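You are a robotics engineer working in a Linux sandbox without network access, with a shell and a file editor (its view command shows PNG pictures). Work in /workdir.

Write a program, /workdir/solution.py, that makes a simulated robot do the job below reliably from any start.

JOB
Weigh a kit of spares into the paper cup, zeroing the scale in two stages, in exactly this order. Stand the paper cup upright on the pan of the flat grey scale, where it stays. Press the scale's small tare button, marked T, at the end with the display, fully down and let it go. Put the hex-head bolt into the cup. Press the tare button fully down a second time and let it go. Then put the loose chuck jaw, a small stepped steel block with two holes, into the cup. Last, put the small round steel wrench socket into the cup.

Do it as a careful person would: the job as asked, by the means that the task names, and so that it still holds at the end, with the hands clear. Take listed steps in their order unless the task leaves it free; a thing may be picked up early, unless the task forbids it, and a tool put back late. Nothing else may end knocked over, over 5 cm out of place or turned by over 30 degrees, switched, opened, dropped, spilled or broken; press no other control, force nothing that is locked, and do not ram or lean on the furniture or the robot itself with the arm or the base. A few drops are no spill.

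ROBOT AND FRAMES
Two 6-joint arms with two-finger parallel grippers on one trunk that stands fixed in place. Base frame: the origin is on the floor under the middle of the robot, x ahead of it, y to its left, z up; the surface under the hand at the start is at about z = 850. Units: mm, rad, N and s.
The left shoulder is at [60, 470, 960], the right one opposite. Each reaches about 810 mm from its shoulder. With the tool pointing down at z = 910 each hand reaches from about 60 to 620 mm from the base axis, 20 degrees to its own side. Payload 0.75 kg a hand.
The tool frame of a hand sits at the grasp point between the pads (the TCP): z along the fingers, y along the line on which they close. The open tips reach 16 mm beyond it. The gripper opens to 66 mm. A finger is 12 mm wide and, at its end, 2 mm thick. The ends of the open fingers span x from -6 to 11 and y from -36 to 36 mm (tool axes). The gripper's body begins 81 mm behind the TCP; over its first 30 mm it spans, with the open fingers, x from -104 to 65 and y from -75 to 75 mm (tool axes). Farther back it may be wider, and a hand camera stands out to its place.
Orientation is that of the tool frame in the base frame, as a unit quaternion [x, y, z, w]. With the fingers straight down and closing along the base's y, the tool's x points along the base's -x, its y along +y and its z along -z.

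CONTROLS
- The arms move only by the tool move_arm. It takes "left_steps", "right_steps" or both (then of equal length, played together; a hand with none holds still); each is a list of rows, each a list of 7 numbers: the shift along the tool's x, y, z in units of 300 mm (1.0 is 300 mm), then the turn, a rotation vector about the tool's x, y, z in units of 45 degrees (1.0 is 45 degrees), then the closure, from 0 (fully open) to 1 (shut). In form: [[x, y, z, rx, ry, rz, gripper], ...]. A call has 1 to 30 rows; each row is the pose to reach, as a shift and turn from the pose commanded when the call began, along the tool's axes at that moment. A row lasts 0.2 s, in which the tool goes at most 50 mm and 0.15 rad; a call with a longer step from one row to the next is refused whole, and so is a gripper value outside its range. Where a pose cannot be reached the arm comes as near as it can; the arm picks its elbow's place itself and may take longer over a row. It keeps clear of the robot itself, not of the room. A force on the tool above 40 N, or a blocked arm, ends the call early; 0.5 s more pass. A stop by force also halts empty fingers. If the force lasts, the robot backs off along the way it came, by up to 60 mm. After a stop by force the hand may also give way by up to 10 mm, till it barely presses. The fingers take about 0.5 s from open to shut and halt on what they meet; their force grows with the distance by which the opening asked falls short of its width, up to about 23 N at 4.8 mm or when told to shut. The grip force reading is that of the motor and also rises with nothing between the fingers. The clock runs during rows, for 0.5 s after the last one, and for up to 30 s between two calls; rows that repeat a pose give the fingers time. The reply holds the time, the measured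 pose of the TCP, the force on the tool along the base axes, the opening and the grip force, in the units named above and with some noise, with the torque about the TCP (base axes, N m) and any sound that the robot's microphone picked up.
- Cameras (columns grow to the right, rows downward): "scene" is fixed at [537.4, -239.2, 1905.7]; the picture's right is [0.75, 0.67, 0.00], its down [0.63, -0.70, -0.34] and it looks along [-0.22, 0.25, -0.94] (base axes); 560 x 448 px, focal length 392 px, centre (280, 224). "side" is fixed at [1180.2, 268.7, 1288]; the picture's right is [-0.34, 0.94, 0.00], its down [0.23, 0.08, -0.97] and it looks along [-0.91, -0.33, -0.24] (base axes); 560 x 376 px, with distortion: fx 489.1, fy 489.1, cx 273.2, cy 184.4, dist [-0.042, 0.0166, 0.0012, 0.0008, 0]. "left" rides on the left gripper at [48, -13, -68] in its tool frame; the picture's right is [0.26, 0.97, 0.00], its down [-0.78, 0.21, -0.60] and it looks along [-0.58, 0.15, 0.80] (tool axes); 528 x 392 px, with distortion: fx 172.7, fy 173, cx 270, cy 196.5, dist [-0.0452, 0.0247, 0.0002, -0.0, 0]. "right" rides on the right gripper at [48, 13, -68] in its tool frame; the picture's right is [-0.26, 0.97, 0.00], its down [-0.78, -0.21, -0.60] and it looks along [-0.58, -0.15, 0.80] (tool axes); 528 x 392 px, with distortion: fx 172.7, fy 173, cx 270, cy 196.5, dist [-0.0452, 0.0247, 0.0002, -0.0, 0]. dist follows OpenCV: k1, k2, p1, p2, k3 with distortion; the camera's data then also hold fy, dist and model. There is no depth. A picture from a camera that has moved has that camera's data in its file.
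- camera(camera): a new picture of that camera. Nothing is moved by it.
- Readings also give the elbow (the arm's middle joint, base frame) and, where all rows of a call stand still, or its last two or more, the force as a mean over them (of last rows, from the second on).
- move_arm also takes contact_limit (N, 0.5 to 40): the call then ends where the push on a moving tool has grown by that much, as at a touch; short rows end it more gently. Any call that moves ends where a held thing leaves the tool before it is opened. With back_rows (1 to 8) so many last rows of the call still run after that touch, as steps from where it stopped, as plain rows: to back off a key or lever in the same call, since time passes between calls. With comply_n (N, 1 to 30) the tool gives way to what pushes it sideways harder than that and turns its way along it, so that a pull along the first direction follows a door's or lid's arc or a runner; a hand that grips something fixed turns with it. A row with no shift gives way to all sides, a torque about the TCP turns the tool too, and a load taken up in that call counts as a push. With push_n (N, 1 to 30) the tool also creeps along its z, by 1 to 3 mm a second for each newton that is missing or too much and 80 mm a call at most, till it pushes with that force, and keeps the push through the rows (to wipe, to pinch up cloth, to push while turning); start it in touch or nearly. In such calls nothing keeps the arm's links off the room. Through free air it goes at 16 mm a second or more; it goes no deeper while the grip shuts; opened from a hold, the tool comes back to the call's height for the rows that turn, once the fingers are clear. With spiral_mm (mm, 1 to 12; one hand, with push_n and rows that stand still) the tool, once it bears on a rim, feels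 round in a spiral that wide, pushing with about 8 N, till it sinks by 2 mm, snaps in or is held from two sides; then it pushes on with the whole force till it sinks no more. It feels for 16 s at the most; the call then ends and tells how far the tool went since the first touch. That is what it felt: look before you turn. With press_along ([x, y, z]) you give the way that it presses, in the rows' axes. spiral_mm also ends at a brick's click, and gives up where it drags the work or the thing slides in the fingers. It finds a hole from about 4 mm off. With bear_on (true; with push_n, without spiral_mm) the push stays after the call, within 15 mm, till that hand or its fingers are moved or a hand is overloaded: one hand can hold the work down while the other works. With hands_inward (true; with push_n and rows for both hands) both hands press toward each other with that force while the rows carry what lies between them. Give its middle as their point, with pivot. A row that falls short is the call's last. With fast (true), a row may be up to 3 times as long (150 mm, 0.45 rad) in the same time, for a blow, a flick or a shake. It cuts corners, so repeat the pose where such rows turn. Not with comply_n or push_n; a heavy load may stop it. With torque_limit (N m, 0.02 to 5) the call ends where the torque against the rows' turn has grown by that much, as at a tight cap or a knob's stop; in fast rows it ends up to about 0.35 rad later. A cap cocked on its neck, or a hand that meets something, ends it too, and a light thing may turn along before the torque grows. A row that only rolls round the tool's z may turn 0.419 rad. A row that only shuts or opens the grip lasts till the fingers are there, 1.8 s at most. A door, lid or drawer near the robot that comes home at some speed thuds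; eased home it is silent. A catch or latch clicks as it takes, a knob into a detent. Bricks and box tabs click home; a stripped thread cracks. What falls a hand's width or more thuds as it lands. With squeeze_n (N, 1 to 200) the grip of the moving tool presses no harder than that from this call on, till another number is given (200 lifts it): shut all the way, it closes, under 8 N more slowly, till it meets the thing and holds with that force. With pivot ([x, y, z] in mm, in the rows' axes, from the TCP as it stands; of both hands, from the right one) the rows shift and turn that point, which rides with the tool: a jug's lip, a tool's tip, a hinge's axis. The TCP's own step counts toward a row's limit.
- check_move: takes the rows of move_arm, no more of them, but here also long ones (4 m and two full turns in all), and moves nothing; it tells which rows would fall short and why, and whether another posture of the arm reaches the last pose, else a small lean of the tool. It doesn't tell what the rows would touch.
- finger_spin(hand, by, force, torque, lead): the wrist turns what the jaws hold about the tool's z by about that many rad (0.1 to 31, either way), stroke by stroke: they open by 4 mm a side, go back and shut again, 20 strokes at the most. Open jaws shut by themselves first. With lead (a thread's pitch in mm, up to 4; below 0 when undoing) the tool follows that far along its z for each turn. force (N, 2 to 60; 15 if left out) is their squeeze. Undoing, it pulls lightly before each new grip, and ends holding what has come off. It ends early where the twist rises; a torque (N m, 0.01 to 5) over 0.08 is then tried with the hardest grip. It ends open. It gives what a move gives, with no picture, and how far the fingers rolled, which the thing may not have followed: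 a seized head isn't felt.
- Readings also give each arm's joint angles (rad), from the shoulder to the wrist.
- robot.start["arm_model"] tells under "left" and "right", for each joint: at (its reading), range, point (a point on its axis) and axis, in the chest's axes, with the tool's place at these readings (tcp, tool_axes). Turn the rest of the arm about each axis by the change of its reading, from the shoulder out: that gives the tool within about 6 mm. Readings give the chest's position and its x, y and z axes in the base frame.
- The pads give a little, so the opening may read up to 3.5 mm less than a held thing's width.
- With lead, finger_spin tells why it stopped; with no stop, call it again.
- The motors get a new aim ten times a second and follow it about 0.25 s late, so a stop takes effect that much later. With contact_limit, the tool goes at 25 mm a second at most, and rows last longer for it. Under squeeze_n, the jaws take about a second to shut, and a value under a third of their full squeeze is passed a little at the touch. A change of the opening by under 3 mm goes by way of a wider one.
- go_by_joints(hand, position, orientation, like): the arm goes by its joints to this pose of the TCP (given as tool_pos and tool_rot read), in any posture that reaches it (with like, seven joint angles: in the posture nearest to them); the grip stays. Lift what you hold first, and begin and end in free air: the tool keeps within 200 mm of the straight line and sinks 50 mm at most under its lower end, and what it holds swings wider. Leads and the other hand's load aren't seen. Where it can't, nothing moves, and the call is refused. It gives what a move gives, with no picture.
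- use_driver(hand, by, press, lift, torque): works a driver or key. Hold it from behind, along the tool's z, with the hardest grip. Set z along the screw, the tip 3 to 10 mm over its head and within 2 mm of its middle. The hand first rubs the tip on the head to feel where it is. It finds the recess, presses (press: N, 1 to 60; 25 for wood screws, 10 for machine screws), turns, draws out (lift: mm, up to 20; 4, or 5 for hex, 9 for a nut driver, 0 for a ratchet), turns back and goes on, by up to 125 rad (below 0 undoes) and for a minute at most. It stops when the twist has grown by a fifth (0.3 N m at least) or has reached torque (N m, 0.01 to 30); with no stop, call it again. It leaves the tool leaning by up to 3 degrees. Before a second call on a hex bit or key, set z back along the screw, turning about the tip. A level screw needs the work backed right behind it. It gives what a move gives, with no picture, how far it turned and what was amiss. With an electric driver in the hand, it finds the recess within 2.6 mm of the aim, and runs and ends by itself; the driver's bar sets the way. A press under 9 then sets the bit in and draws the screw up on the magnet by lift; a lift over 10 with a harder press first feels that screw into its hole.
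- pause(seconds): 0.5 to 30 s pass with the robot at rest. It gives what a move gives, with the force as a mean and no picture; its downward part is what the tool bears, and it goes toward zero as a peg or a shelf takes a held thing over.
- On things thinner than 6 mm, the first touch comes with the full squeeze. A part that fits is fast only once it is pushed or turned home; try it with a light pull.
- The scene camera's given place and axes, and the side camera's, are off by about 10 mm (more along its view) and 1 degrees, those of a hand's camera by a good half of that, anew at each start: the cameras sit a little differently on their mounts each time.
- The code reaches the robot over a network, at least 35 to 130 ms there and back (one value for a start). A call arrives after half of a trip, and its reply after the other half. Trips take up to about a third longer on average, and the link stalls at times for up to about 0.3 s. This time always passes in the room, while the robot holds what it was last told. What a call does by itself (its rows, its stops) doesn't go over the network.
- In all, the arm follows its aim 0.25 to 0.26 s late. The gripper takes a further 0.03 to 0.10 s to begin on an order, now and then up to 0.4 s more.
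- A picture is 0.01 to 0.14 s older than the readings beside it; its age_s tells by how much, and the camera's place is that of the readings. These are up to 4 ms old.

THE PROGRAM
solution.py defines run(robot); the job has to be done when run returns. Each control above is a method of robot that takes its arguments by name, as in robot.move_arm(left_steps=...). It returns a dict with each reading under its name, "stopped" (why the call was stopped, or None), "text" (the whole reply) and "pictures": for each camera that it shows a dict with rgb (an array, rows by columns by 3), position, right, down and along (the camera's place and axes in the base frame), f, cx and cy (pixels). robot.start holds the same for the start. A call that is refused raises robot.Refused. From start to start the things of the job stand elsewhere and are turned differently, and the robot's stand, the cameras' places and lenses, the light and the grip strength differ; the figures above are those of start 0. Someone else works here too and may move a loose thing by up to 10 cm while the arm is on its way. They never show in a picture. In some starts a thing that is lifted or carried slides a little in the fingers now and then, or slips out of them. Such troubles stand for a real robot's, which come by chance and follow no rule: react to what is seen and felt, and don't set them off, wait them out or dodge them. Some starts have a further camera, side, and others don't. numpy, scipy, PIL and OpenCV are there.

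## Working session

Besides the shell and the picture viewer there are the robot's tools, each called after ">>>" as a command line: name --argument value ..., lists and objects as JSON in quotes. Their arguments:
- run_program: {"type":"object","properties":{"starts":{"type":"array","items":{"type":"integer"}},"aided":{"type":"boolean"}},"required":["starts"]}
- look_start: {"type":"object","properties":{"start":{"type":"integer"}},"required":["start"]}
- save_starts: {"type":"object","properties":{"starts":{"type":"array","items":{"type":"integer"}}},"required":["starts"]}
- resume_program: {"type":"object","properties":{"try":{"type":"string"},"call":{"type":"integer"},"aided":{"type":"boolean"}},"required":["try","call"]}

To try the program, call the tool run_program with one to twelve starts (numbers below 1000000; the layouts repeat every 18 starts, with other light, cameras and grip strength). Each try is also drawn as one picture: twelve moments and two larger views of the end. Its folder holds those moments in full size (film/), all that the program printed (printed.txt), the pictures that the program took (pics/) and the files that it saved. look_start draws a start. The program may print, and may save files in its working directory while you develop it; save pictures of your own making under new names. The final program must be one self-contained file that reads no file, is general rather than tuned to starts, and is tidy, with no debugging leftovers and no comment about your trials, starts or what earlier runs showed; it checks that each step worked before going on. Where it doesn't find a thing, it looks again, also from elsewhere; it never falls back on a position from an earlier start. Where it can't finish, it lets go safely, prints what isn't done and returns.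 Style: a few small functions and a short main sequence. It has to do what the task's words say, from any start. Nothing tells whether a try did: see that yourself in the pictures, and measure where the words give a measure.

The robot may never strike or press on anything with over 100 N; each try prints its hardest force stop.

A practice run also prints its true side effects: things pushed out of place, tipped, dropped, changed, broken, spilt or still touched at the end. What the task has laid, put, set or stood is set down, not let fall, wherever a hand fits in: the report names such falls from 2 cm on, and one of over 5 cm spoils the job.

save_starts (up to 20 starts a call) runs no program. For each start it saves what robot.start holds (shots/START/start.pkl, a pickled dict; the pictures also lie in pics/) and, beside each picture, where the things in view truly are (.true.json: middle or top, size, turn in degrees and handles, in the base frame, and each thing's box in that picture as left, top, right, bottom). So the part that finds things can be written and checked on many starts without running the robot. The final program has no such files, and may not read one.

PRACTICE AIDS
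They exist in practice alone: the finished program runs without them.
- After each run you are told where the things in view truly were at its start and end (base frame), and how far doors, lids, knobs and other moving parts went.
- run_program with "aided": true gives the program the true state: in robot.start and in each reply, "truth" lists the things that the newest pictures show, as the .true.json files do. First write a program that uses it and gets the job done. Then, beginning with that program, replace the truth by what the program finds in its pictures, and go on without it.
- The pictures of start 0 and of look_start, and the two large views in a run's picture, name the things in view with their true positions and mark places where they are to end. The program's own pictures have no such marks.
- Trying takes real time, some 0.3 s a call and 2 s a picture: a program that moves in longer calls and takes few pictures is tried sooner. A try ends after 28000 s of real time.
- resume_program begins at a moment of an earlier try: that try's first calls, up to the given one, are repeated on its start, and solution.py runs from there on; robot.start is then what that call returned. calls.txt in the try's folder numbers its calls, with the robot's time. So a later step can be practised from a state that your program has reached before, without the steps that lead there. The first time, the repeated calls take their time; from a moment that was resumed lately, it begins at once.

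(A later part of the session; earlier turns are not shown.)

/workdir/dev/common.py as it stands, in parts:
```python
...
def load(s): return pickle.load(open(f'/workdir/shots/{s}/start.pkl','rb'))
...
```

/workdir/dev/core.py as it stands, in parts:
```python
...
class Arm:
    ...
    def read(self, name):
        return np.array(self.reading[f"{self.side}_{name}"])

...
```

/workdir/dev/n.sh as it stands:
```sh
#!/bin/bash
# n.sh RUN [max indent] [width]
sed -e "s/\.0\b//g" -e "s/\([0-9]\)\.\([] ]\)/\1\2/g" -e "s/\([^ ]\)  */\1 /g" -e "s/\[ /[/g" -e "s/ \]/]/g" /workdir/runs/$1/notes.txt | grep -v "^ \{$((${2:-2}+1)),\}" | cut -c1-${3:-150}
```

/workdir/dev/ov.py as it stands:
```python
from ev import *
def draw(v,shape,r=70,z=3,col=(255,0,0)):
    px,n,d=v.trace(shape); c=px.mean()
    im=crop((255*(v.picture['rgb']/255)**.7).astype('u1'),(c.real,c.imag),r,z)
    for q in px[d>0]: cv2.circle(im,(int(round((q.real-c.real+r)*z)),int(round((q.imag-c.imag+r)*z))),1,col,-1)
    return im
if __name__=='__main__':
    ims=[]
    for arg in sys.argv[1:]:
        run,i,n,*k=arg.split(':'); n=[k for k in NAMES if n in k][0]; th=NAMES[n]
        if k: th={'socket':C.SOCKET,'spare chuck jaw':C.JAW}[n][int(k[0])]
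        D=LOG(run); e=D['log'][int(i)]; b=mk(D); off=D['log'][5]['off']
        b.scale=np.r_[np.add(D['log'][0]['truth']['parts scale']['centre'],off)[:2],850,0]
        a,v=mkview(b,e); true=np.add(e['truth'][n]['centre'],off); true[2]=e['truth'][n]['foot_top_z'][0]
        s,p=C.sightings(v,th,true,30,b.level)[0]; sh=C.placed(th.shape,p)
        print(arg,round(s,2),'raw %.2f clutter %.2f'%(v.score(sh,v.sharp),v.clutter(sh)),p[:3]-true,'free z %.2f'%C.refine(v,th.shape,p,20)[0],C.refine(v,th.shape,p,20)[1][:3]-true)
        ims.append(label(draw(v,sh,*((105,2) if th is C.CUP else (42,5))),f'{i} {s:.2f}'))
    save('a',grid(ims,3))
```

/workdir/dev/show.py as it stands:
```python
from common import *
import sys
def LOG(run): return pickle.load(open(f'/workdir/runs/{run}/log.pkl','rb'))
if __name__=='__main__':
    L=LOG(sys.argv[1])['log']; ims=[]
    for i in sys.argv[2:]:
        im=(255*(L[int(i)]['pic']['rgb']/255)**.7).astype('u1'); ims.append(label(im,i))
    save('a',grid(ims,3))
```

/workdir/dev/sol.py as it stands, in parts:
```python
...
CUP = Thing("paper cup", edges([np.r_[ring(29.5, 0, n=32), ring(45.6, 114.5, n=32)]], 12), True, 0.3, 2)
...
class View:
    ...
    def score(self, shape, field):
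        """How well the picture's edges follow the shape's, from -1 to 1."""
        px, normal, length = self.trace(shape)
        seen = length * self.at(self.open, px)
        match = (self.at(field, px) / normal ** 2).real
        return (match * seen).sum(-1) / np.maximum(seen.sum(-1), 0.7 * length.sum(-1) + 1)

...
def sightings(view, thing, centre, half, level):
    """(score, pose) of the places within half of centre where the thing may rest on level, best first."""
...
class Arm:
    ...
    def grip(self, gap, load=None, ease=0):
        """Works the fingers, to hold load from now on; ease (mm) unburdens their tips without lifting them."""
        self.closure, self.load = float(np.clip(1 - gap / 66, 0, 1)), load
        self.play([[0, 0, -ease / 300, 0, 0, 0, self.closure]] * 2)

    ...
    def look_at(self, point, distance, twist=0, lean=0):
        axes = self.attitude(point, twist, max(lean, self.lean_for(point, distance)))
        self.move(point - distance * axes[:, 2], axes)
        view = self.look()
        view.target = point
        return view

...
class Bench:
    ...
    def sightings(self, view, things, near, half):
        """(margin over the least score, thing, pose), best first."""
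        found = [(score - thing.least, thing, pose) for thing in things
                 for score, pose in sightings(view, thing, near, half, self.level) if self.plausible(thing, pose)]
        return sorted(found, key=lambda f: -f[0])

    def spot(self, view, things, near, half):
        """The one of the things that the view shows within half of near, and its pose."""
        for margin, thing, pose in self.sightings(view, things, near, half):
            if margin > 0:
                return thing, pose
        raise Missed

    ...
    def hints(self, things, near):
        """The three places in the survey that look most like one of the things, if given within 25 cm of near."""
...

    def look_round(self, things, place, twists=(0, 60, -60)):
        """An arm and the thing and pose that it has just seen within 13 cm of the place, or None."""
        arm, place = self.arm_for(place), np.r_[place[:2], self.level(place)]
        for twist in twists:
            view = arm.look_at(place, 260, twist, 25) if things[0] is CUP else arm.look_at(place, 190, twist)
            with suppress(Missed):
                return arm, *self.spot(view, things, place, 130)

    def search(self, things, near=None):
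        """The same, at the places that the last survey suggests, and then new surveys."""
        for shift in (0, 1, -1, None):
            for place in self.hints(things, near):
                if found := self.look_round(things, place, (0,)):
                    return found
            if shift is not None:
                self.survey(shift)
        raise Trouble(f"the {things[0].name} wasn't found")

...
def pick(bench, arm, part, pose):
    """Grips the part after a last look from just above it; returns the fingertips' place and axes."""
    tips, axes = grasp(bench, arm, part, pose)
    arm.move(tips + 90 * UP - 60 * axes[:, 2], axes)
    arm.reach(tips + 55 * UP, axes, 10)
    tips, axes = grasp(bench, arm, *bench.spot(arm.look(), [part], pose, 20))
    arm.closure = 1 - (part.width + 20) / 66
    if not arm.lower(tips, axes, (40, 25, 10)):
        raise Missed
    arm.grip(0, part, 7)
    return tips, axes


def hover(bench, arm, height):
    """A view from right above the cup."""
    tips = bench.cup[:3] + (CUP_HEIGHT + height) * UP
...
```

```bash
cd /workdir/dev; cat > ev4.py <<'E'
import pickle,sys,numpy as np,collections
np.set_printoptions(suppress=True,linewidth=220,precision=2)
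R=pickle.load(open('r3.pkl','rb'))
R=[r for r in R if r['run'] not in('010_start25',) or r['i']<23]
for name,f in (('0.7mean',lambda r:r['raw']-.7*r['mean']),('median',lambda r:r['raw']-r['q'][2]),('q40',lambda r:r['raw']-r['q'][1]),('1.3q25',lambda r:r['raw']-1.5*r['q'][0]),('sec4',lambda r:r['raw']-r['sec'][:4].mean()),('sec3x1.2',lambda r:r['raw']-1.2*r['sec'][:3].mean())):
  print(name)
  for n in ('paper cup','bolt','spare chuck jaw','socket'):
    H=collections.defaultdict(lambda:-1);F=collections.defaultdict(lambda:(-1,))
    for r in R:
        if r['n']!=n: continue
        k=r['run'],r['i']
        if r['d']<15:
            if r['off']<(60 if r['i']>22 else 100): H[k]=max(H[k],f(r))
        elif r['d']>40: F[k]=max(F[k],(round(f(r),2),r['run'][-2:],r['i'],*r['xy'].astype(int)))
    h=np.array(sorted(H.values())); ff=sorted(F.values())[::-1]
    print(' ',n[-6:],len(h),h[:7],'p10 %.2f med %.2f'%tuple(np.percentile(h,[10,50])),'false',' '.join('%.2f/%s/%d/%d,%d'%x for x in ff[:3]),'#10 %.2f #30 %.2f'%(ff[10][0],ff[30][0]))
E
python3 ev4.py
```

```text
0.7mean
  er cup 112 [0.11 0.16 0.19 0.26 0.28 0.32 0.38] p10 0.45 med 0.57 false 0.33/37/13/622,-355 0.29/47/13/655,-393 0.28/36/13/667,-442 #10 0.25 #30 0.19
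  bolt 49 [0.29 0.36 0.38 0.42 0.46 0.46 0.46] p10 0.46 med 0.56 false 0.38/35/16/274,-233 0.38/27/23/424,-61 0.37/22/22/542,37 #10 0.33 #30 0.28
  ck jaw 52 [0.31 0.35 0.43 0.43 0.44 0.45 0.45] p10 0.45 med 0.58 false 0.32/31/36/397,-208 0.31/34/36/472,-263 0.30/34/14/449,-221 #10 0.25 #30 0.23
  socket 46 [0.08 0.21 0.21 0.28 0.33 0.49 0.5 ] p10 0.41 med 0.67 false 0.37/36/32/462,-140 0.36/37/19/522,488 0.36/28/28/275,-394 #10 0.32 #30 0.29
median
  er cup 112 [-0.01  0.19  0.23  0.24  0.27  0.31  0.34] p10 0.42 med 0.61 false 0.40/37/13/622,-355 0.39/36/13/667,-442 0.39/34/14/644,-291 #10 0.32 #30 0.27
  bolt 49 [0.35 0.35 0.39 0.42 0.46 0.46 0.47] p10 0.46 med 0.58 false 0.47/28/14/334,-245 0.46/27/23/424,-61 0.45/22/18/273,252 #10 0.40 #30 0.36
  ck jaw 52 [0.43 0.45 0.45 0.49 0.49 0.51 0.51] p10 0.51 med 0.62 false 0.34/25/22/504,159 0.33/28/21/534,121 0.32/35/19/448,426 #10 0.32 #30 0.29
  socket 46 [0.15 0.26 0.29 0.39 0.43 0.49 0.54] p10 0.46 med 0.69 false 0.44/31/14/449,-201 0.43/28/28/275,-394 0.42/35/29/488,-235 #10 0.36 #30 0.31
q40
  er cup 112 [0.25 0.27 0.34 0.35 0.41 0.42 0.46] p10 0.54 med 0.68 false 0.45/37/13/622,-355 0.43/36/13/667,-442 0.42/34/14/644,-291 #10 0.36 #30 0.32
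  bolt 49 [0.36 0.37 0.4  0.44 0.47 0.47 0.49] p10 0.47 med 0.59 false 0.54/25/18/223,185 0.49/28/14/334,-245 0.48/27/23/424,-61 #10 0.44 #30 0.40
  ck jaw 52 [0.45 0.47 0.48 0.53 0.54 0.55 0.55] p10 0.55 med 0.65 false 0.37/21/34/270,224 0.36/25/22/504,159 0.35/28/21/534,121 #10 0.33 #30 0.31
  socket 46 [0.26 0.27 0.38 0.4  0.48 0.5  0.57] p10 0.49 med 0.71 false 0.51/31/14/449,-201 0.49/28/28/275,-394 0.47/31/32/450,-199 #10 0.43 #30 0.37
1.3q25
  er cup 112 [0.27 0.29 0.37 0.46 0.47 0.47 0.51] p10 0.60 med 0.71 false 0.46/37/13/622,-355 0.44/25/12/662,-448 0.43/36/13/667,-442 #10 0.38 #30 0.34
  bolt 49 [0.36 0.38 0.4  0.44 0.47 0.47 0.49] p10 0.47 med 0.59 false 0.60/25/18/223,185 0.56/23/18/221,179 0.51/34/16/276,-287 #10 0.47 #30 0.42
  ck jaw 52 [0.46 0.48 0.49 0.54 0.55 0.56 0.56] p10 0.56 med 0.65 false 0.41/38/31/267,97 0.39/21/34/270,224 0.37/32/16/226,-23 #10 0.34 #30 0.32
  socket 46 [0.27 0.28 0.4  0.42 0.48 0.5  0.59] p10 0.49 med 0.71 false 0.59/21/28/322,-149 0.57/36/32/462,-140 0.55/31/32/450,-199 #10 0.51 #30 0.43
sec4
  er cup 112 [0.15 0.22 0.25 0.38 0.39 0.45 0.47] p10 0.53 med 0.64 false 0.40/34/14/644,-291 0.38/37/13/622,-355 0.38/25/12/662,-448 #10 0.32 #30 0.28
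  bolt 49 [0.32 0.35 0.38 0.42 0.46 0.46 0.47] p10 0.46 med 0.57 false 0.51/25/18/223,185 0.49/28/14/334,-245 0.48/31/26/335,65 #10 0.43 #30 0.39
  ck jaw 52 [0.45 0.45 0.47 0.48 0.51 0.52 0.52] p10 0.52 med 0.61 false 0.36/28/21/534,121 0.36/25/22/504,159 0.34/26/22/513,165 #10 0.32 #30 0.29
  socket 46 [0.26 0.29 0.39 0.41 0.48 0.49 0.53] p10 0.48 med 0.67 false 0.49/31/32/450,-199 0.49/31/14/449,-201 0.45/36/32/462,-140 #10 0.42 #30 0.37
sec3x1.2
  er cup 112 [0.13 0.24 0.27 0.37 0.39 0.45 0.45] p10 0.52 med 0.63 false 0.42/34/14/644,-291 0.40/36/13/667,-442 0.38/25/12/662,-448 #10 0.34 #30 0.30
  bolt 49 [0.32 0.34 0.37 0.4  0.45 0.46 0.46] p10 0.45 med 0.57 false 0.57/25/18/223,185 0.49/28/14/334,-245 0.48/31/26/335,65 #10 0.44 #30 0.40
  ck jaw 52 [0.43 0.45 0.45 0.48 0.49 0.49 0.51] p10 0.49 med 0.61 false 0.36/25/22/510,159 0.35/28/21/534,121 0.34/26/22/513,184 #10 0.32 #30 0.30
  socket 46 [0.26 0.28 0.38 0.41 0.47 0.48 0.5 ] p10 0.48 med 0.66 false 0.52/31/14/449,-201 0.51/31/32/450,-199 0.47/36/30/478,-144 #10 0.43 #30 0.38
```

```bash
cd /workdir/dev; python3 ov.py 012_start38:23:cup 012_start38:24:cup 012_start38:26:cup 012_start38:28:cup  012_start47:30:cup 012_start47:35:cup; python3 - <<'E'
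import pickle,numpy as np,collections
np.set_printoptions(suppress=True,linewidth=220,precision=2)
R=pickle.load(open('r3.pkl','rb'))
for n in ('bolt','spare chuck jaw','socket'):
    H=collections.defaultdict(lambda:-1);F=collections.defaultdict(lambda:-1)
    for r in R:
        if r['n']!=n or r['h']>90: continue
        k=r['run'],r['i']; s=r['raw']-.7*r['mean']
        if r['d']<15 and r['off']<40: H[k]=max(H[k],s)
        elif r['d']>40 and r['off']<40: F[k]=max(F[k],s)
    print(n,np.sort(list(H.values())),'false',np.sort(list(F.values()))[::-1][:10])
H=collections.defaultdict(lambda:-1)
for r in R:
    if r['n']=='paper cup' and r['d']<15 and r['off']<60 and r['i']>22: k=r['run'],r['i']; H[k]=max(H[k],r['raw']-.7*r['mean'])
print(sorted((round(float(v),2),k) for k,v in H.items())[:8])
E
```

```text
012_start38:23:cup 0.65 raw 0.84 clutter 0.26 [ 7.43 -1.64  0.14] free z 0.84 [3.95 1.53 6.28]
012_start38:24:cup 0.4 raw 0.61 clutter 0.30 [ 7.56 -6.66  0.28] free z 0.64 [ 4.85 -0.9   5.04]
012_start38:26:cup 0.38 raw 0.59 clutter 0.31 [ 7.32 -6.13  0.49] free z 0.75 [ 5.25 -1.51  4.22]
012_start38:28:cup 0.38 raw 0.60 clutter 0.31 [ 7.1  -6.93  0.32] free z 0.68 [ 5.17 -1.54  4.01]
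012_start47:30:cup 0.42 raw 0.62 clutter 0.28 [0.84 0.51 0.  ] free z 0.57 [ 2.84  2.78 -2.51]
012_start47:35:cup 0.36 raw 0.55 clutter 0.27 [-1.05  0.42  0.02] free z 0.55 [0.24 0.26 0.87]
bolt [0.46 0.51 0.52 0.52 0.54 0.55 0.59 0.59 0.6  0.61 0.61 0.61 0.62 0.63 0.63 0.64] false [ 0.07  0.06  0.01 -0.04 -0.07]
spare chuck jaw [0.44 0.45 0.45 0.47 0.47 0.49 0.51 0.55 0.57 0.59 0.59 0.62 0.65 0.66 0.67 0.7 ] false [0.19 0.17 0.14 0.13 0.13 0.12 0.12 0.11 0.11 0.11]
socket [0.51 0.54 0.57 0.59 0.63 0.64 0.66 0.67 0.67 0.67 0.69 0.73 0.73 0.75] false [0.35 0.32 0.31 0.3  0.3  0.29 0.25 0.24 0.24 0.21]
[(0.26, ('010_start24', 26)), (0.32, ('012_start47', 35)), (0.38, ('012_start47', 30)), (0.43, ('010_start27', 26)), (0.44, ('012_start36', 30)), (0.46, ('010_start27', 31)), (0.47, ('012_start31', 39)), (0.47, ('012_start35', 37))]
```

View /workdir/view/a.png

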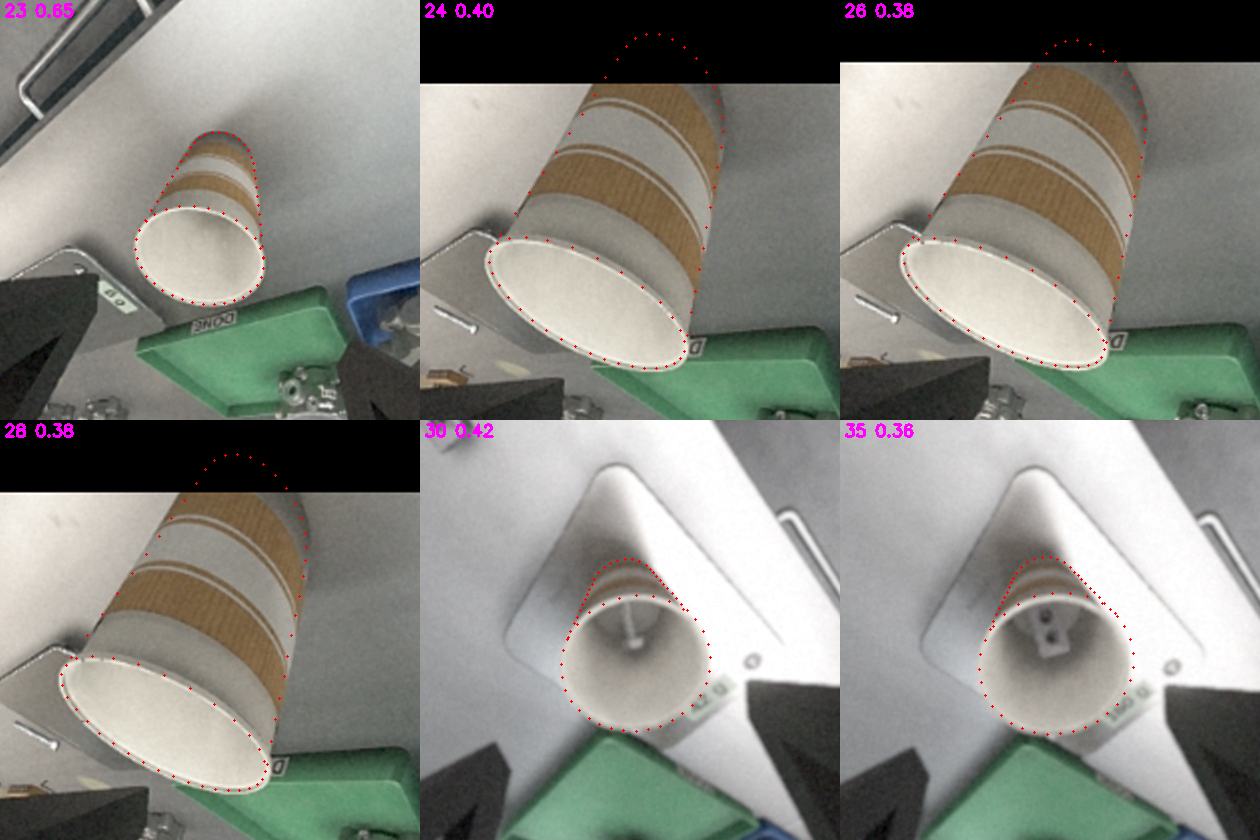

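```bash
cd /workdir/dev; python3 - <<'E'
s=open('sol.py').read()
def rep(a,b):
    global s
    assert s.count(a)==1,(s.count(a),a)
    s=s.replace(a,b)
rep('''    def spot(self, view, things, near, half):
        """The one of the things that the view shows within half of near, and its pose."""
        for margin, thing, pose in self.sightings(view, things, near, half):
            if margin > 0:
''','''    def spot(self, view, things, near, half, doubt=0.1):
        """The one of the things that the view shows within half of near, and its pose; doubt lowers the least score."""
        for margin, thing, pose in self.sightings(view, things, near, half):
            if margin > -doubt:
''')
rep('''    def look_round(self, things, place, twists=(0, 60, -60)):''','''    def look_round(self, things, place, doubt=0):''')
rep('''        for twist in twists:
            view = arm.look_at(place, 260, twist, 25) if things[0] is CUP else arm.look_at(place, 190, twist)
            with suppress(Missed):
                return arm, *self.spot(view, things, place, 130)
''','''        for twist, lean in ((0, 0), (50, 25), (-50, 25)):
            view = arm.look_at(place, 260, twist, 25) if things[0] is CUP else arm.look_at(place, 190, twist, lean)
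            with suppress(Missed):
                return arm, *self.spot(view, things, place, 130, doubt)
''')
rep('''        for shift in (0, 1, -1, None):
            for place in self.hints(things, near):
                if found := self.look_round(things, place, (0,)):
''','''        for doubt, shift in ((0, 0), (0, 1), (0.05, -1), (0.1, None)):
            for place in self.hints(things, near):
                if found := self.look_round(things, place, doubt):
''')
rep('''    arm.grip(0, part, 7)
    return tips, axes
''','''    arm.grip(0, part, 7)
    if arm.gap > part.width + 7:
        arm.grip(arm.gap + 15)
        raise Missed
    return tips, axes
''')
open('sol.py','w').write(s)
E
cd ..; cat dev/sol.py dev/dbg.py > solution.py; python3 -c "import ast;ast.parse(open('solution.py').read())"
```

```text
(no output)
```

>>> run_program --starts '[38,47,25,39,40,41]' --aided true

```text
start 38: the program ran to its end; ended at 369 s after 217 calls; force stops 0; side effects: none; picture: runs/013_start38/film.png
truly, at the start (base frame, mm): paper cup middle [378.0, 148.0, 906.0], turned 12.0 degrees; parts scale pan top [450.0, -157.0, 868.0], turned 180.0 degrees; parts scale tare button middle [395.0, -53.0, 869.0], slid to -0.0 (shut 0.0, open 2.0); bolt middle [447.0, -325.0, 859.0], turned -156.0 degrees; spare chuck jaw middle [323.0, -260.0, 868.0], turned -104.0 degrees; socket middle [371.0, -335.0, 864.0], turned -131.0 degrees; parts scale middle [450.0, -139.0, 859.0], turned 180.0 degrees; red-marked casting middle [614.0, 425.0, 898.0], turned -92.0 degrees; raw casting middle [615.0, 288.0, 898.0], turned -87.0 degrees
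truly, at the end (base frame, mm): paper cup middle [429.0, -135.0, 924.0], turned 6.0 degrees; parts scale pan top [450.0, -157.0, 868.0], turned 180.0 degrees; parts scale tare button middle [395.0, -53.0, 869.0], slid to -0.0 (shut 0.0, open 2.0); bolt middle [428.0, -135.0, 892.0], turned -140.0 degrees; spare chuck jaw middle [430.0, -140.0, 912.0], turned -128.0 degrees; socket middle [432.0, -150.0, 929.0], turned -49.0 degrees; red-marked casting middle [614.0, 425.0, 898.0], turned -92.0 degrees
truly, parts that move: parts scale tare button slides from 0 (shut) to 2 (open) mm: -0 at the start, -0 to 2 on the way, -0 at the end; left table drawer slides from 0 (shut) to 320 (open) mm: 0 at the start, 0 to 0 on the way, 0 at the end; right table drawer slides from 0 (shut) to 320 (open) mm: 0 at the start, 0 to 0 on the way, 0 at the end

start 47: the program ran to its end; ended at 544 s after 349 calls; force stops 0; side effects: none; picture: runs/013_start47/film.png
truly, at the start (base frame, mm): paper cup middle [419.0, 337.0, 906.0], turned 52.0 degrees; parts scale pan top [414.0, 32.0, 868.0], turned -180.0 degrees; parts scale tare button middle [359.0, 136.0, 869.0], slid to -0.0 (shut 0.0, open 2.0); bolt middle [502.0, -127.0, 859.0], turned 165.0 degrees; spare chuck jaw middle [380.0, -156.0, 868.0], turned 68.0 degrees; socket middle [293.0, -75.0, 864.0], turned 173.0 degrees; parts scale middle [414.0, 50.0, 859.0], turned -180.0 degrees; left table drawer middle [432.0, 190.0, 726.0], slid to 0.0 (shut 0.0, open 320.0)
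truly, at the end (base frame, mm): paper cup middle [389.0, 3.0, 924.0], turned 25.0 degrees; parts scale pan top [414.0, 32.0, 868.0], turned 180.0 degrees; parts scale tare button middle [359.0, 136.0, 869.0], slid to -0.0 (shut 0.0, open 2.0); bolt middle [389.0, 3.0, 894.0], turned -129.0 degrees; spare chuck jaw middle [387.0, -3.0, 916.0], turned 57.0 degrees; socket middle [380.0, -10.0, 935.0], turned 52.0 degrees; raw casting middle [579.0, 477.0, 898.0], turned -87.0 degrees; hex key middle [564.0, -500.0, 852.0], turned -78.0 degrees
truly, parts that move: parts scale tare button slides from 0 (shut) to 2 (open) mm: -0 at the start, -0 to 2 on the way, -0 at the end; left table drawer slides from 0 (shut) to 320 (open) mm: 0 at the start, 0 to 0 on the way, 0 at the end; right table drawer slides from 0 (shut) to 320 (open) mm: 0 at the start, 0 to 0 on the way, 0 at the end

start 25: the program ran to its end; ended at 356 s after 218 calls; force stops 0; side effects: none; picture: runs/013_start25/film.png
truly, at the start (base frame, mm): paper cup middle [307.0, 165.0, 906.0], turned -100.0 degrees; parts scale pan top [400.0, -49.0, 868.0], turned 180.0 degrees; parts scale tare button middle [345.0, 55.0, 869.0], slid to -0.0 (shut 0.0, open 2.0); bolt middle [361.0, -219.0, 859.0], turned 53.0 degrees; spare chuck jaw middle [362.0, -294.0, 868.0], turned -132.0 degrees; socket middle [248.0, -356.0, 864.0], turned -80.0 degrees; parts scale middle [400.0, -31.0, 859.0], turned 180.0 degrees; red-marked casting middle [564.0, 533.0, 898.0], turned -92.0 degrees; raw casting middle [565.0, 396.0, 898.0], turned -87.0 degrees
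truly, at the end (base frame, mm): paper cup middle [402.0, -48.0, 924.0], turned -84.0 degrees; parts scale pan top [400.0, -49.0, 868.0], turned -180.0 degrees; parts scale tare button middle [345.0, 55.0, 869.0], slid to -0.0 (shut 0.0, open 2.0); bolt middle [403.0, -48.0, 890.0], turned 55.0 degrees; spare chuck jaw middle [405.0, -47.0, 913.0], turned -130.0 degrees; socket middle [407.0, -61.0, 932.0], turned -77.0 degrees; raw casting middle [565.0, 396.0, 898.0], turned -87.0 degrees; red-marked casting middle [564.0, 533.0, 898.0], turned -92.0 degrees
truly, parts that move: parts scale tare button slides from 0 (shut) to 2 (open) mm: -0 at the start, -0 to 2 on the way, -0 at the end; left table drawer slides from 0 (shut) to 320 (open) mm: 0 at the start, 0 to 0 on the way, 0 at the end; right table drawer slides from 0 (shut) to 320 (open) mm: 0 at the start, 0 to 0 on the way, 0 at the end; air valve lever turns from 90 (shut) to 0 (open) degrees: 0 at the start, 0 to 0 on the way, 0 at the end

start 39: the program ran to its end; ended at 388 s after 240 calls; force stops 0; side effects: none; picture: runs/013_start39/film.png
truly, at the start (base frame, mm): paper cup middle [341.0, 337.0, 906.0], turned 176.0 degrees; parts scale pan top [372.0, 32.0, 868.0], turned -180.0 degrees; parts scale tare button middle [317.0, 136.0, 869.0], slid to -0.0 (shut 0.0, open 2.0); bolt middle [557.0, -189.0, 859.0], turned -80.0 degrees; spare chuck jaw middle [337.0, -134.0, 868.0], turned -108.0 degrees; socket middle [443.0, -227.0, 864.0], turned 78.0 degrees; parts scale middle [372.0, 50.0, 859.0], turned -180.0 degrees
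truly, at the end (base frame, mm): paper cup middle [350.0, 9.0, 924.0], turned 146.0 degrees; parts scale pan top [372.0, 32.0, 868.0], turned 180.0 degrees; parts scale tare button middle [317.0, 136.0, 869.0], slid to -0.0 (shut 0.0, open 2.0); bolt middle [349.0, 9.0, 892.0], turned -126.0 degrees; spare chuck jaw middle [347.0, 5.0, 915.0], turned -123.0 degrees; socket middle [340.0, -5.0, 934.0], turned 120.0 degrees; raw casting middle [537.0, 477.0, 898.0], turned -87.0 degrees; hex key middle [522.0, -500.0, 852.0], turned -78.0 degrees; red-marked casting middle [536.0, 614.0, 898.0], turned -92.0 degrees; pin gauge middle [537.0, -626.0, 893.0], turned -90.0 degrees
truly, parts that move: parts scale tare button slides from 0 (shut) to 2 (open) mm: -0 at the start, -0 to 1.9 on the way, -0 at the end; left table drawer slides from 0 (shut) to 320 (open) mm: 0 at the start, 0 to 0 on the way, 0 at the end; right table drawer slides from 0 (shut) to 320 (open) mm: 0 at the start, 0 to 0 on the way, 0 at the end

start 40: the program ran to its end; ended at 373 s after 217 calls; force stops 0; side effects: none; picture: runs/013_start40/film.png
truly, at the start (base frame, mm): paper cup middle [421.0, 221.0, 906.0], turned 52.0 degrees; parts scale pan top [420.0, -18.0, 868.0], turned 180.0 degrees; parts scale tare button middle [365.0, 86.0, 869.0], slid to -0.0 (shut 0.0, open 2.0); bolt middle [466.0, -330.0, 859.0], turned 133.0 degrees; spare chuck jaw middle [301.0, -96.0, 868.0], turned -108.0 degrees; socket middle [485.0, -244.0, 864.0], turned -53.0 degrees; parts scale middle [420.0, 0.0, 859.0], turned 180.0 degrees
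truly, at the end (base frame, mm): paper cup middle [399.0, -41.0, 924.0], turned 43.0 degrees; parts scale pan top [420.0, -18.0, 868.0], turned 180.0 degrees; parts scale tare button middle [365.0, 86.0, 869.0], slid to -0.0 (shut 0.0, open 2.0); bolt middle [400.0, -42.0, 891.0], turned -125.0 degrees; spare chuck jaw middle [387.0, -41.0, 909.0], turned -81.0 degrees; socket middle [414.0, -37.0, 909.0], turned -75.0 degrees; raw casting middle [585.0, 427.0, 898.0], turned -87.0 degrees; red-marked casting middle [584.0, 564.0, 898.0], turned -92.0 degrees
truly, parts that move: parts scale tare button slides from 0 (shut) to 2 (open) mm: -0 at the start, -0 to 2 on the way, -0 at the end; left table drawer slides from 0 (shut) to 320 (open) mm: 0 at the start, 0 to 0 on the way, 0 at the end; right table drawer slides from 0 (shut) to 320 (open) mm: 0 at the start, 0 to 0 on the way, 0 at the end

start 41: the program ran to its end; ended at 388 s after 216 calls; force stops 0; side effects: none; picture: runs/013_start41/film.png
truly, at the start (base frame, mm): paper cup middle [293.0, 205.0, 906.0], turned 104.0 degrees; parts scale pan top [350.0, -18.0, 868.0], turned 180.0 degrees; parts scale tare button middle [295.0, 86.0, 869.0], slid to -0.0 (shut 0.0, open 2.0); bolt middle [428.0, -326.0, 859.0], turned -51.0 degrees; spare chuck jaw middle [269.0, -197.0, 868.0], turned 136.0 degrees; socket middle [411.0, -180.0, 864.0], turned 1.0 degrees; parts scale middle [350.0, 0.0, 859.0], turned 180.0 degrees; parts tray middle [587.0, 175.0, 867.0], turned -90.0 degrees; left table drawer middle [382.0, 140.0, 726.0], slid to 0.0 (shut 0.0, open 320.0)
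truly, at the end (base frame, mm): paper cup middle [350.0, -15.0, 924.0], turned 97.0 degrees; parts scale pan top [350.0, -18.0, 868.0], turned 180.0 degrees; parts scale tare button middle [295.0, 86.0, 869.0], slid to -0.0 (shut 0.0, open 2.0); bolt middle [351.0, -16.0, 890.0], turned 56.0 degrees; spare chuck jaw middle [350.0, -11.0, 912.0], turned 58.0 degrees; socket middle [358.0, 1.0, 929.0], turned -36.0 degrees; raw casting middle [515.0, 427.0, 898.0], turned -87.0 degrees; hex key middle [500.0, -550.0, 852.0], turned -78.0 degrees; pin gauge middle [515.0, -676.0, 893.0], turned -90.0 degrees
truly, parts that move: parts scale tare button slides from 0 (shut) to 2 (open) mm: -0 at the start, -0 to 2 on the way, -0 at the end; left table drawer slides from 0 (shut) to 320 (open) mm: 0 at the start, 0 to 0 on the way, 0 at the end; right table drawer slides from 0 (shut) to 320 (open) mm: 0 at the start, 0 to 0 on the way, 0 at the end
```

```bash
cd /workdir; python3 dev/s.py 013
```

```text
013_start25 S:.52 SURVEY 0 23:.59 24:.56 g3.2 <cup 398,-51,924 t0> 25:.64 STAN| panel0.75[-1 0 5] g0.0 click PRES| 27:.64 28:.54 g8.4 <olt 400,-57,1034 t7> 29:.72 g0.0 !reach#138 !reach#139 <olt 400,-50,892 t4> 30:.52 PUT_| panel0.84[1 3 6] g0.0 click PRES| 32:.66 33:.52 g20.4 <jaw 400,-53,1041 t7> 34:.55 g0.0 !reach#184 !reach#185 !reach#186 <cup 402,-48,924 t0> <olt 402,-48,890 t4> <jaw 404,-47,913 t8> 35:.55 PUT_| 36:.65 37:.57 g20.8 <ket 402,-57,1037 t48> 38:.63 g0.0 !reach#214 <ket 407,-61,932 t65> 39:.57 PUT_| real 710 cpu 135 

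013_start38 S:.36(F.27[617. -211.]) SURVEY 0 23:.65 24:.41 g6.3 <cup 426,-134,924 t0> 25:.63 STAN| panel0.77[2 1 3] g0.0 click PRES| 27:.51 28:.53 g8.5 <olt 424,-138,1032 t2> 29:.49 g0.0 <olt 426,-135,892 t11> 30:.51 PUT_| panel0.73[2 0 4] g0.0 click PRES| 32:.57 33:.55 g20.3 <jaw 428,-136,1034 t5> 34:.47 g0.0 <jaw 424,-137,915 t4> 35:.53 PUT_| 36:.84 37:.70 g25.2 <ket 429,-136,1036 t0> 38:.49 g0.0 <jaw 430,-140,912 t15> <ket 432,-150,929 t82> 39:.48 PUT_| real 777 cpu 129 

013_start39 S:.49 SURVEY 0 23:.66 24:.63 g2.0 <cup 354,11,924 t0> 25:.58 STAN| panel0.75[-1 -3 6] g0.0 click PRES| 27:none(F.37[495. -475.]) 28:none(F.31[494. -479.]) 29:none(F.27[493. -487.]) 30:.53 !reach#125 31:.66 g8.4 <olt 350,6,1022 t11> 32:.28 g0.0 !reach#153 <olt 351,11,891 t3> 33:.48 PUT_| panel0.77[-2 -3 5] g0.0 click PRES| 35:.62 36:.62 g20.2 <jaw 348,13,1033 t3> 37:.32 g0.0 !reach#204 !reach#205 !reach#206 <jaw 347,5,915 t15> 38:.44 PUT_| 39:.78 40:.66 g21.8 <ket 347,12,1037 t14> 41:.24 g0.0 !reach#236 <ket 340,-5,934 t29> 42:.53 PUT_| real 780 cpu 132 

013_start40 S:.71 SURVEY 0 23:.68 24:.61 g3.0 <cup 404,-37,924 t0> 25:.74 STAN| panel0.90[0 -4 6] g0.0 click PRES| 27:.58 28:.55 g8.4 <olt 399,-43,1032 t12> 29:.62 g0.0 !reach#136 <cup 402,-39,924 t0> <olt 402,-39,892 t2> 30:.55 PUT_| panel0.94[0 -3 7] g0.0 click PRES| 32:.53 33:.49 g20.4 <jaw 404,-42,1031 t13> 34:.49 g0.0 !reach#182 <cup 400,-41,924 t0> <olt 401,-42,891 t4> <jaw 389,-41,909 t22> 35:.54 PUT_| 36:.87 37:.77 g24.9 <ket 400,-41,1024 t10> 38:.41 g0.0 !reach#213 <ket 414,-37,909 t91> 39:.55 PUT_| real 815 cpu 146 

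013_start41 S:.69 SURVEY 0 23:.58 24:.56 g2.2 <cup 350,-17,924 t0> 25:.71 STAN| panel0.84[1 -2 2] g0.0 click PRES| 27:.75 28:.63 g8.4 <olt 348,-16,1038 t8> 29:.56 g0.0 !reach#134 !reach#135 <olt 351,-16,891 t7> 30:.56 PUT_| panel0.83[2 -3 2] g0.0 click PRES| 32:.57 33:.55 g20.2 <jaw 350,-16,1036 t8> 34:.37 g0.0 !reach#179 !reach#180 !reach#181 <jaw 350,-11,912 t10> 35:.57 PUT_| 36:.86 37:.72 g24.8 <ket 349,-16,1031 t7> 38:.47 g0.0 !reach#212 <ket 358,1,929 t98> 39:.51 PUT_| real 832 cpu 150 

013_start47 S:.76 SURVEY 0 23:.72 24:.75 g2.0 <cup 392,6,924 t0> 25:.73 STAN| panel0.84[-2 -3 3] g0.0 click PRES| 27:.48 !reach#114 28:.59 g8.6 <olt 389,4,1030 t16> 29:.25 g0.0 !reach#140 <olt 389,4,895 t9> 30:.32 PUT_| panel0.84[-2 -3 3] g0.0 click PRES| 32:.63 33:.61 g20.3 <jaw 395,8,1033 t10> 34:.14 <jaw 391,7,1067 t15> 35:.34 g0.0 !reach#191 <jaw 387,-3,916 t18> 36:.37 PUT_| 37:.17(F.09[287. -194.]) 38:.34 39:.35 SURVEY 0 52:.51 53:.27 MISSED in pick #249 54:.13(F.07[206. -96.]) 55:.27 56:.37 57:.12(F.15[338. -49.]) 58:.32(F.25[201. -176.]) 59:.40 60:none(F.18[528. 51.]) 61:none(F.22[576. 433.]) 62:none(F.07[578. 424.]) SURVEY 0 75:.47 76:.36 g21.8 <ket 382,-1,1041 t22> 77:.52 g0.0 !reach#345 <ket 380,-10,935 t18> 78:.36 PUT_| real 1053 cpu 161 
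```

```bash
cd /workdir/dev; python3 ov.py 013_start47:29:cup 013_start47:34:cup 013_start39:41:cup 013_start47:53:socket 013_start47:38:socket 013_start47:76:socket; cp ../view/a.png ../view/b.png; python3 show.py 013_start39 27 28 30; ./n.sh 013_start39 4 | grep "h200" | sed -n 13,24p
```

```text
013_start47:29:cup 0.37 raw 0.46 clutter 0.12 [-1.23 -3.06 -0.01] free z 0.71 [ 0.09 -1.82 -2.7 ]
013_start47:34:cup 0.18 raw 0.29 clutter 0.15 [-0.66 -4.07 -0.01] free z 0.63 [ 0.72 -2.65 -3.35]
013_start39:41:cup 0.29 raw 0.58 clutter 0.42 [ 2.7  -1.1  -0.01] free z 0.89 [ 0.91 -0.6  -5.07]
013_start47:53:socket 0.24 raw 0.48 clutter 0.35 [-3.72  1.34 -0.01] free z 0.54 [-4.5   1.41 -3.8 ]
013_start47:38:socket 0.34 raw 0.61 clutter 0.39 [-1.09  6.15 -0.01] free z 0.65 [ 1.4  11.77 -8.92]
013_start47:76:socket 0.33 raw 0.58 clutter 0.37 [-3.33  1.05 -0.01] free z 0.63 [-4.08  1.48 -2.88]
    see 11 bolt h200 false 0.08 [256 -355]
    see 12 bolt h200 false 0.49 [496 -483]
    see 13 bolt h200 HIT 0.28 [-7.2 -1.5 -0] -179 false 0.22 [498 -479]
    see 14 bolt h200 HIT 0.39 [-1.8 3.5 -0] -4 false 0.39 [428 -58]
    see 15 bolt h200 false 0.09 [343 -57]
    see 16 bolt h200 false 0.26 [271 -265]
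    see 17 bolt h200 false 0.13 [266 559]
    see 18 bolt h200 false 0.25 [309 464]
    see 19 bolt h200 false 0.20 [483 401]
    see 20 bolt h200 false 0.16 [467 211]
    see 21 bolt h200 false 0.35 [469 321]
    see 22 bolt h200 false 0.21 [462 284]
```

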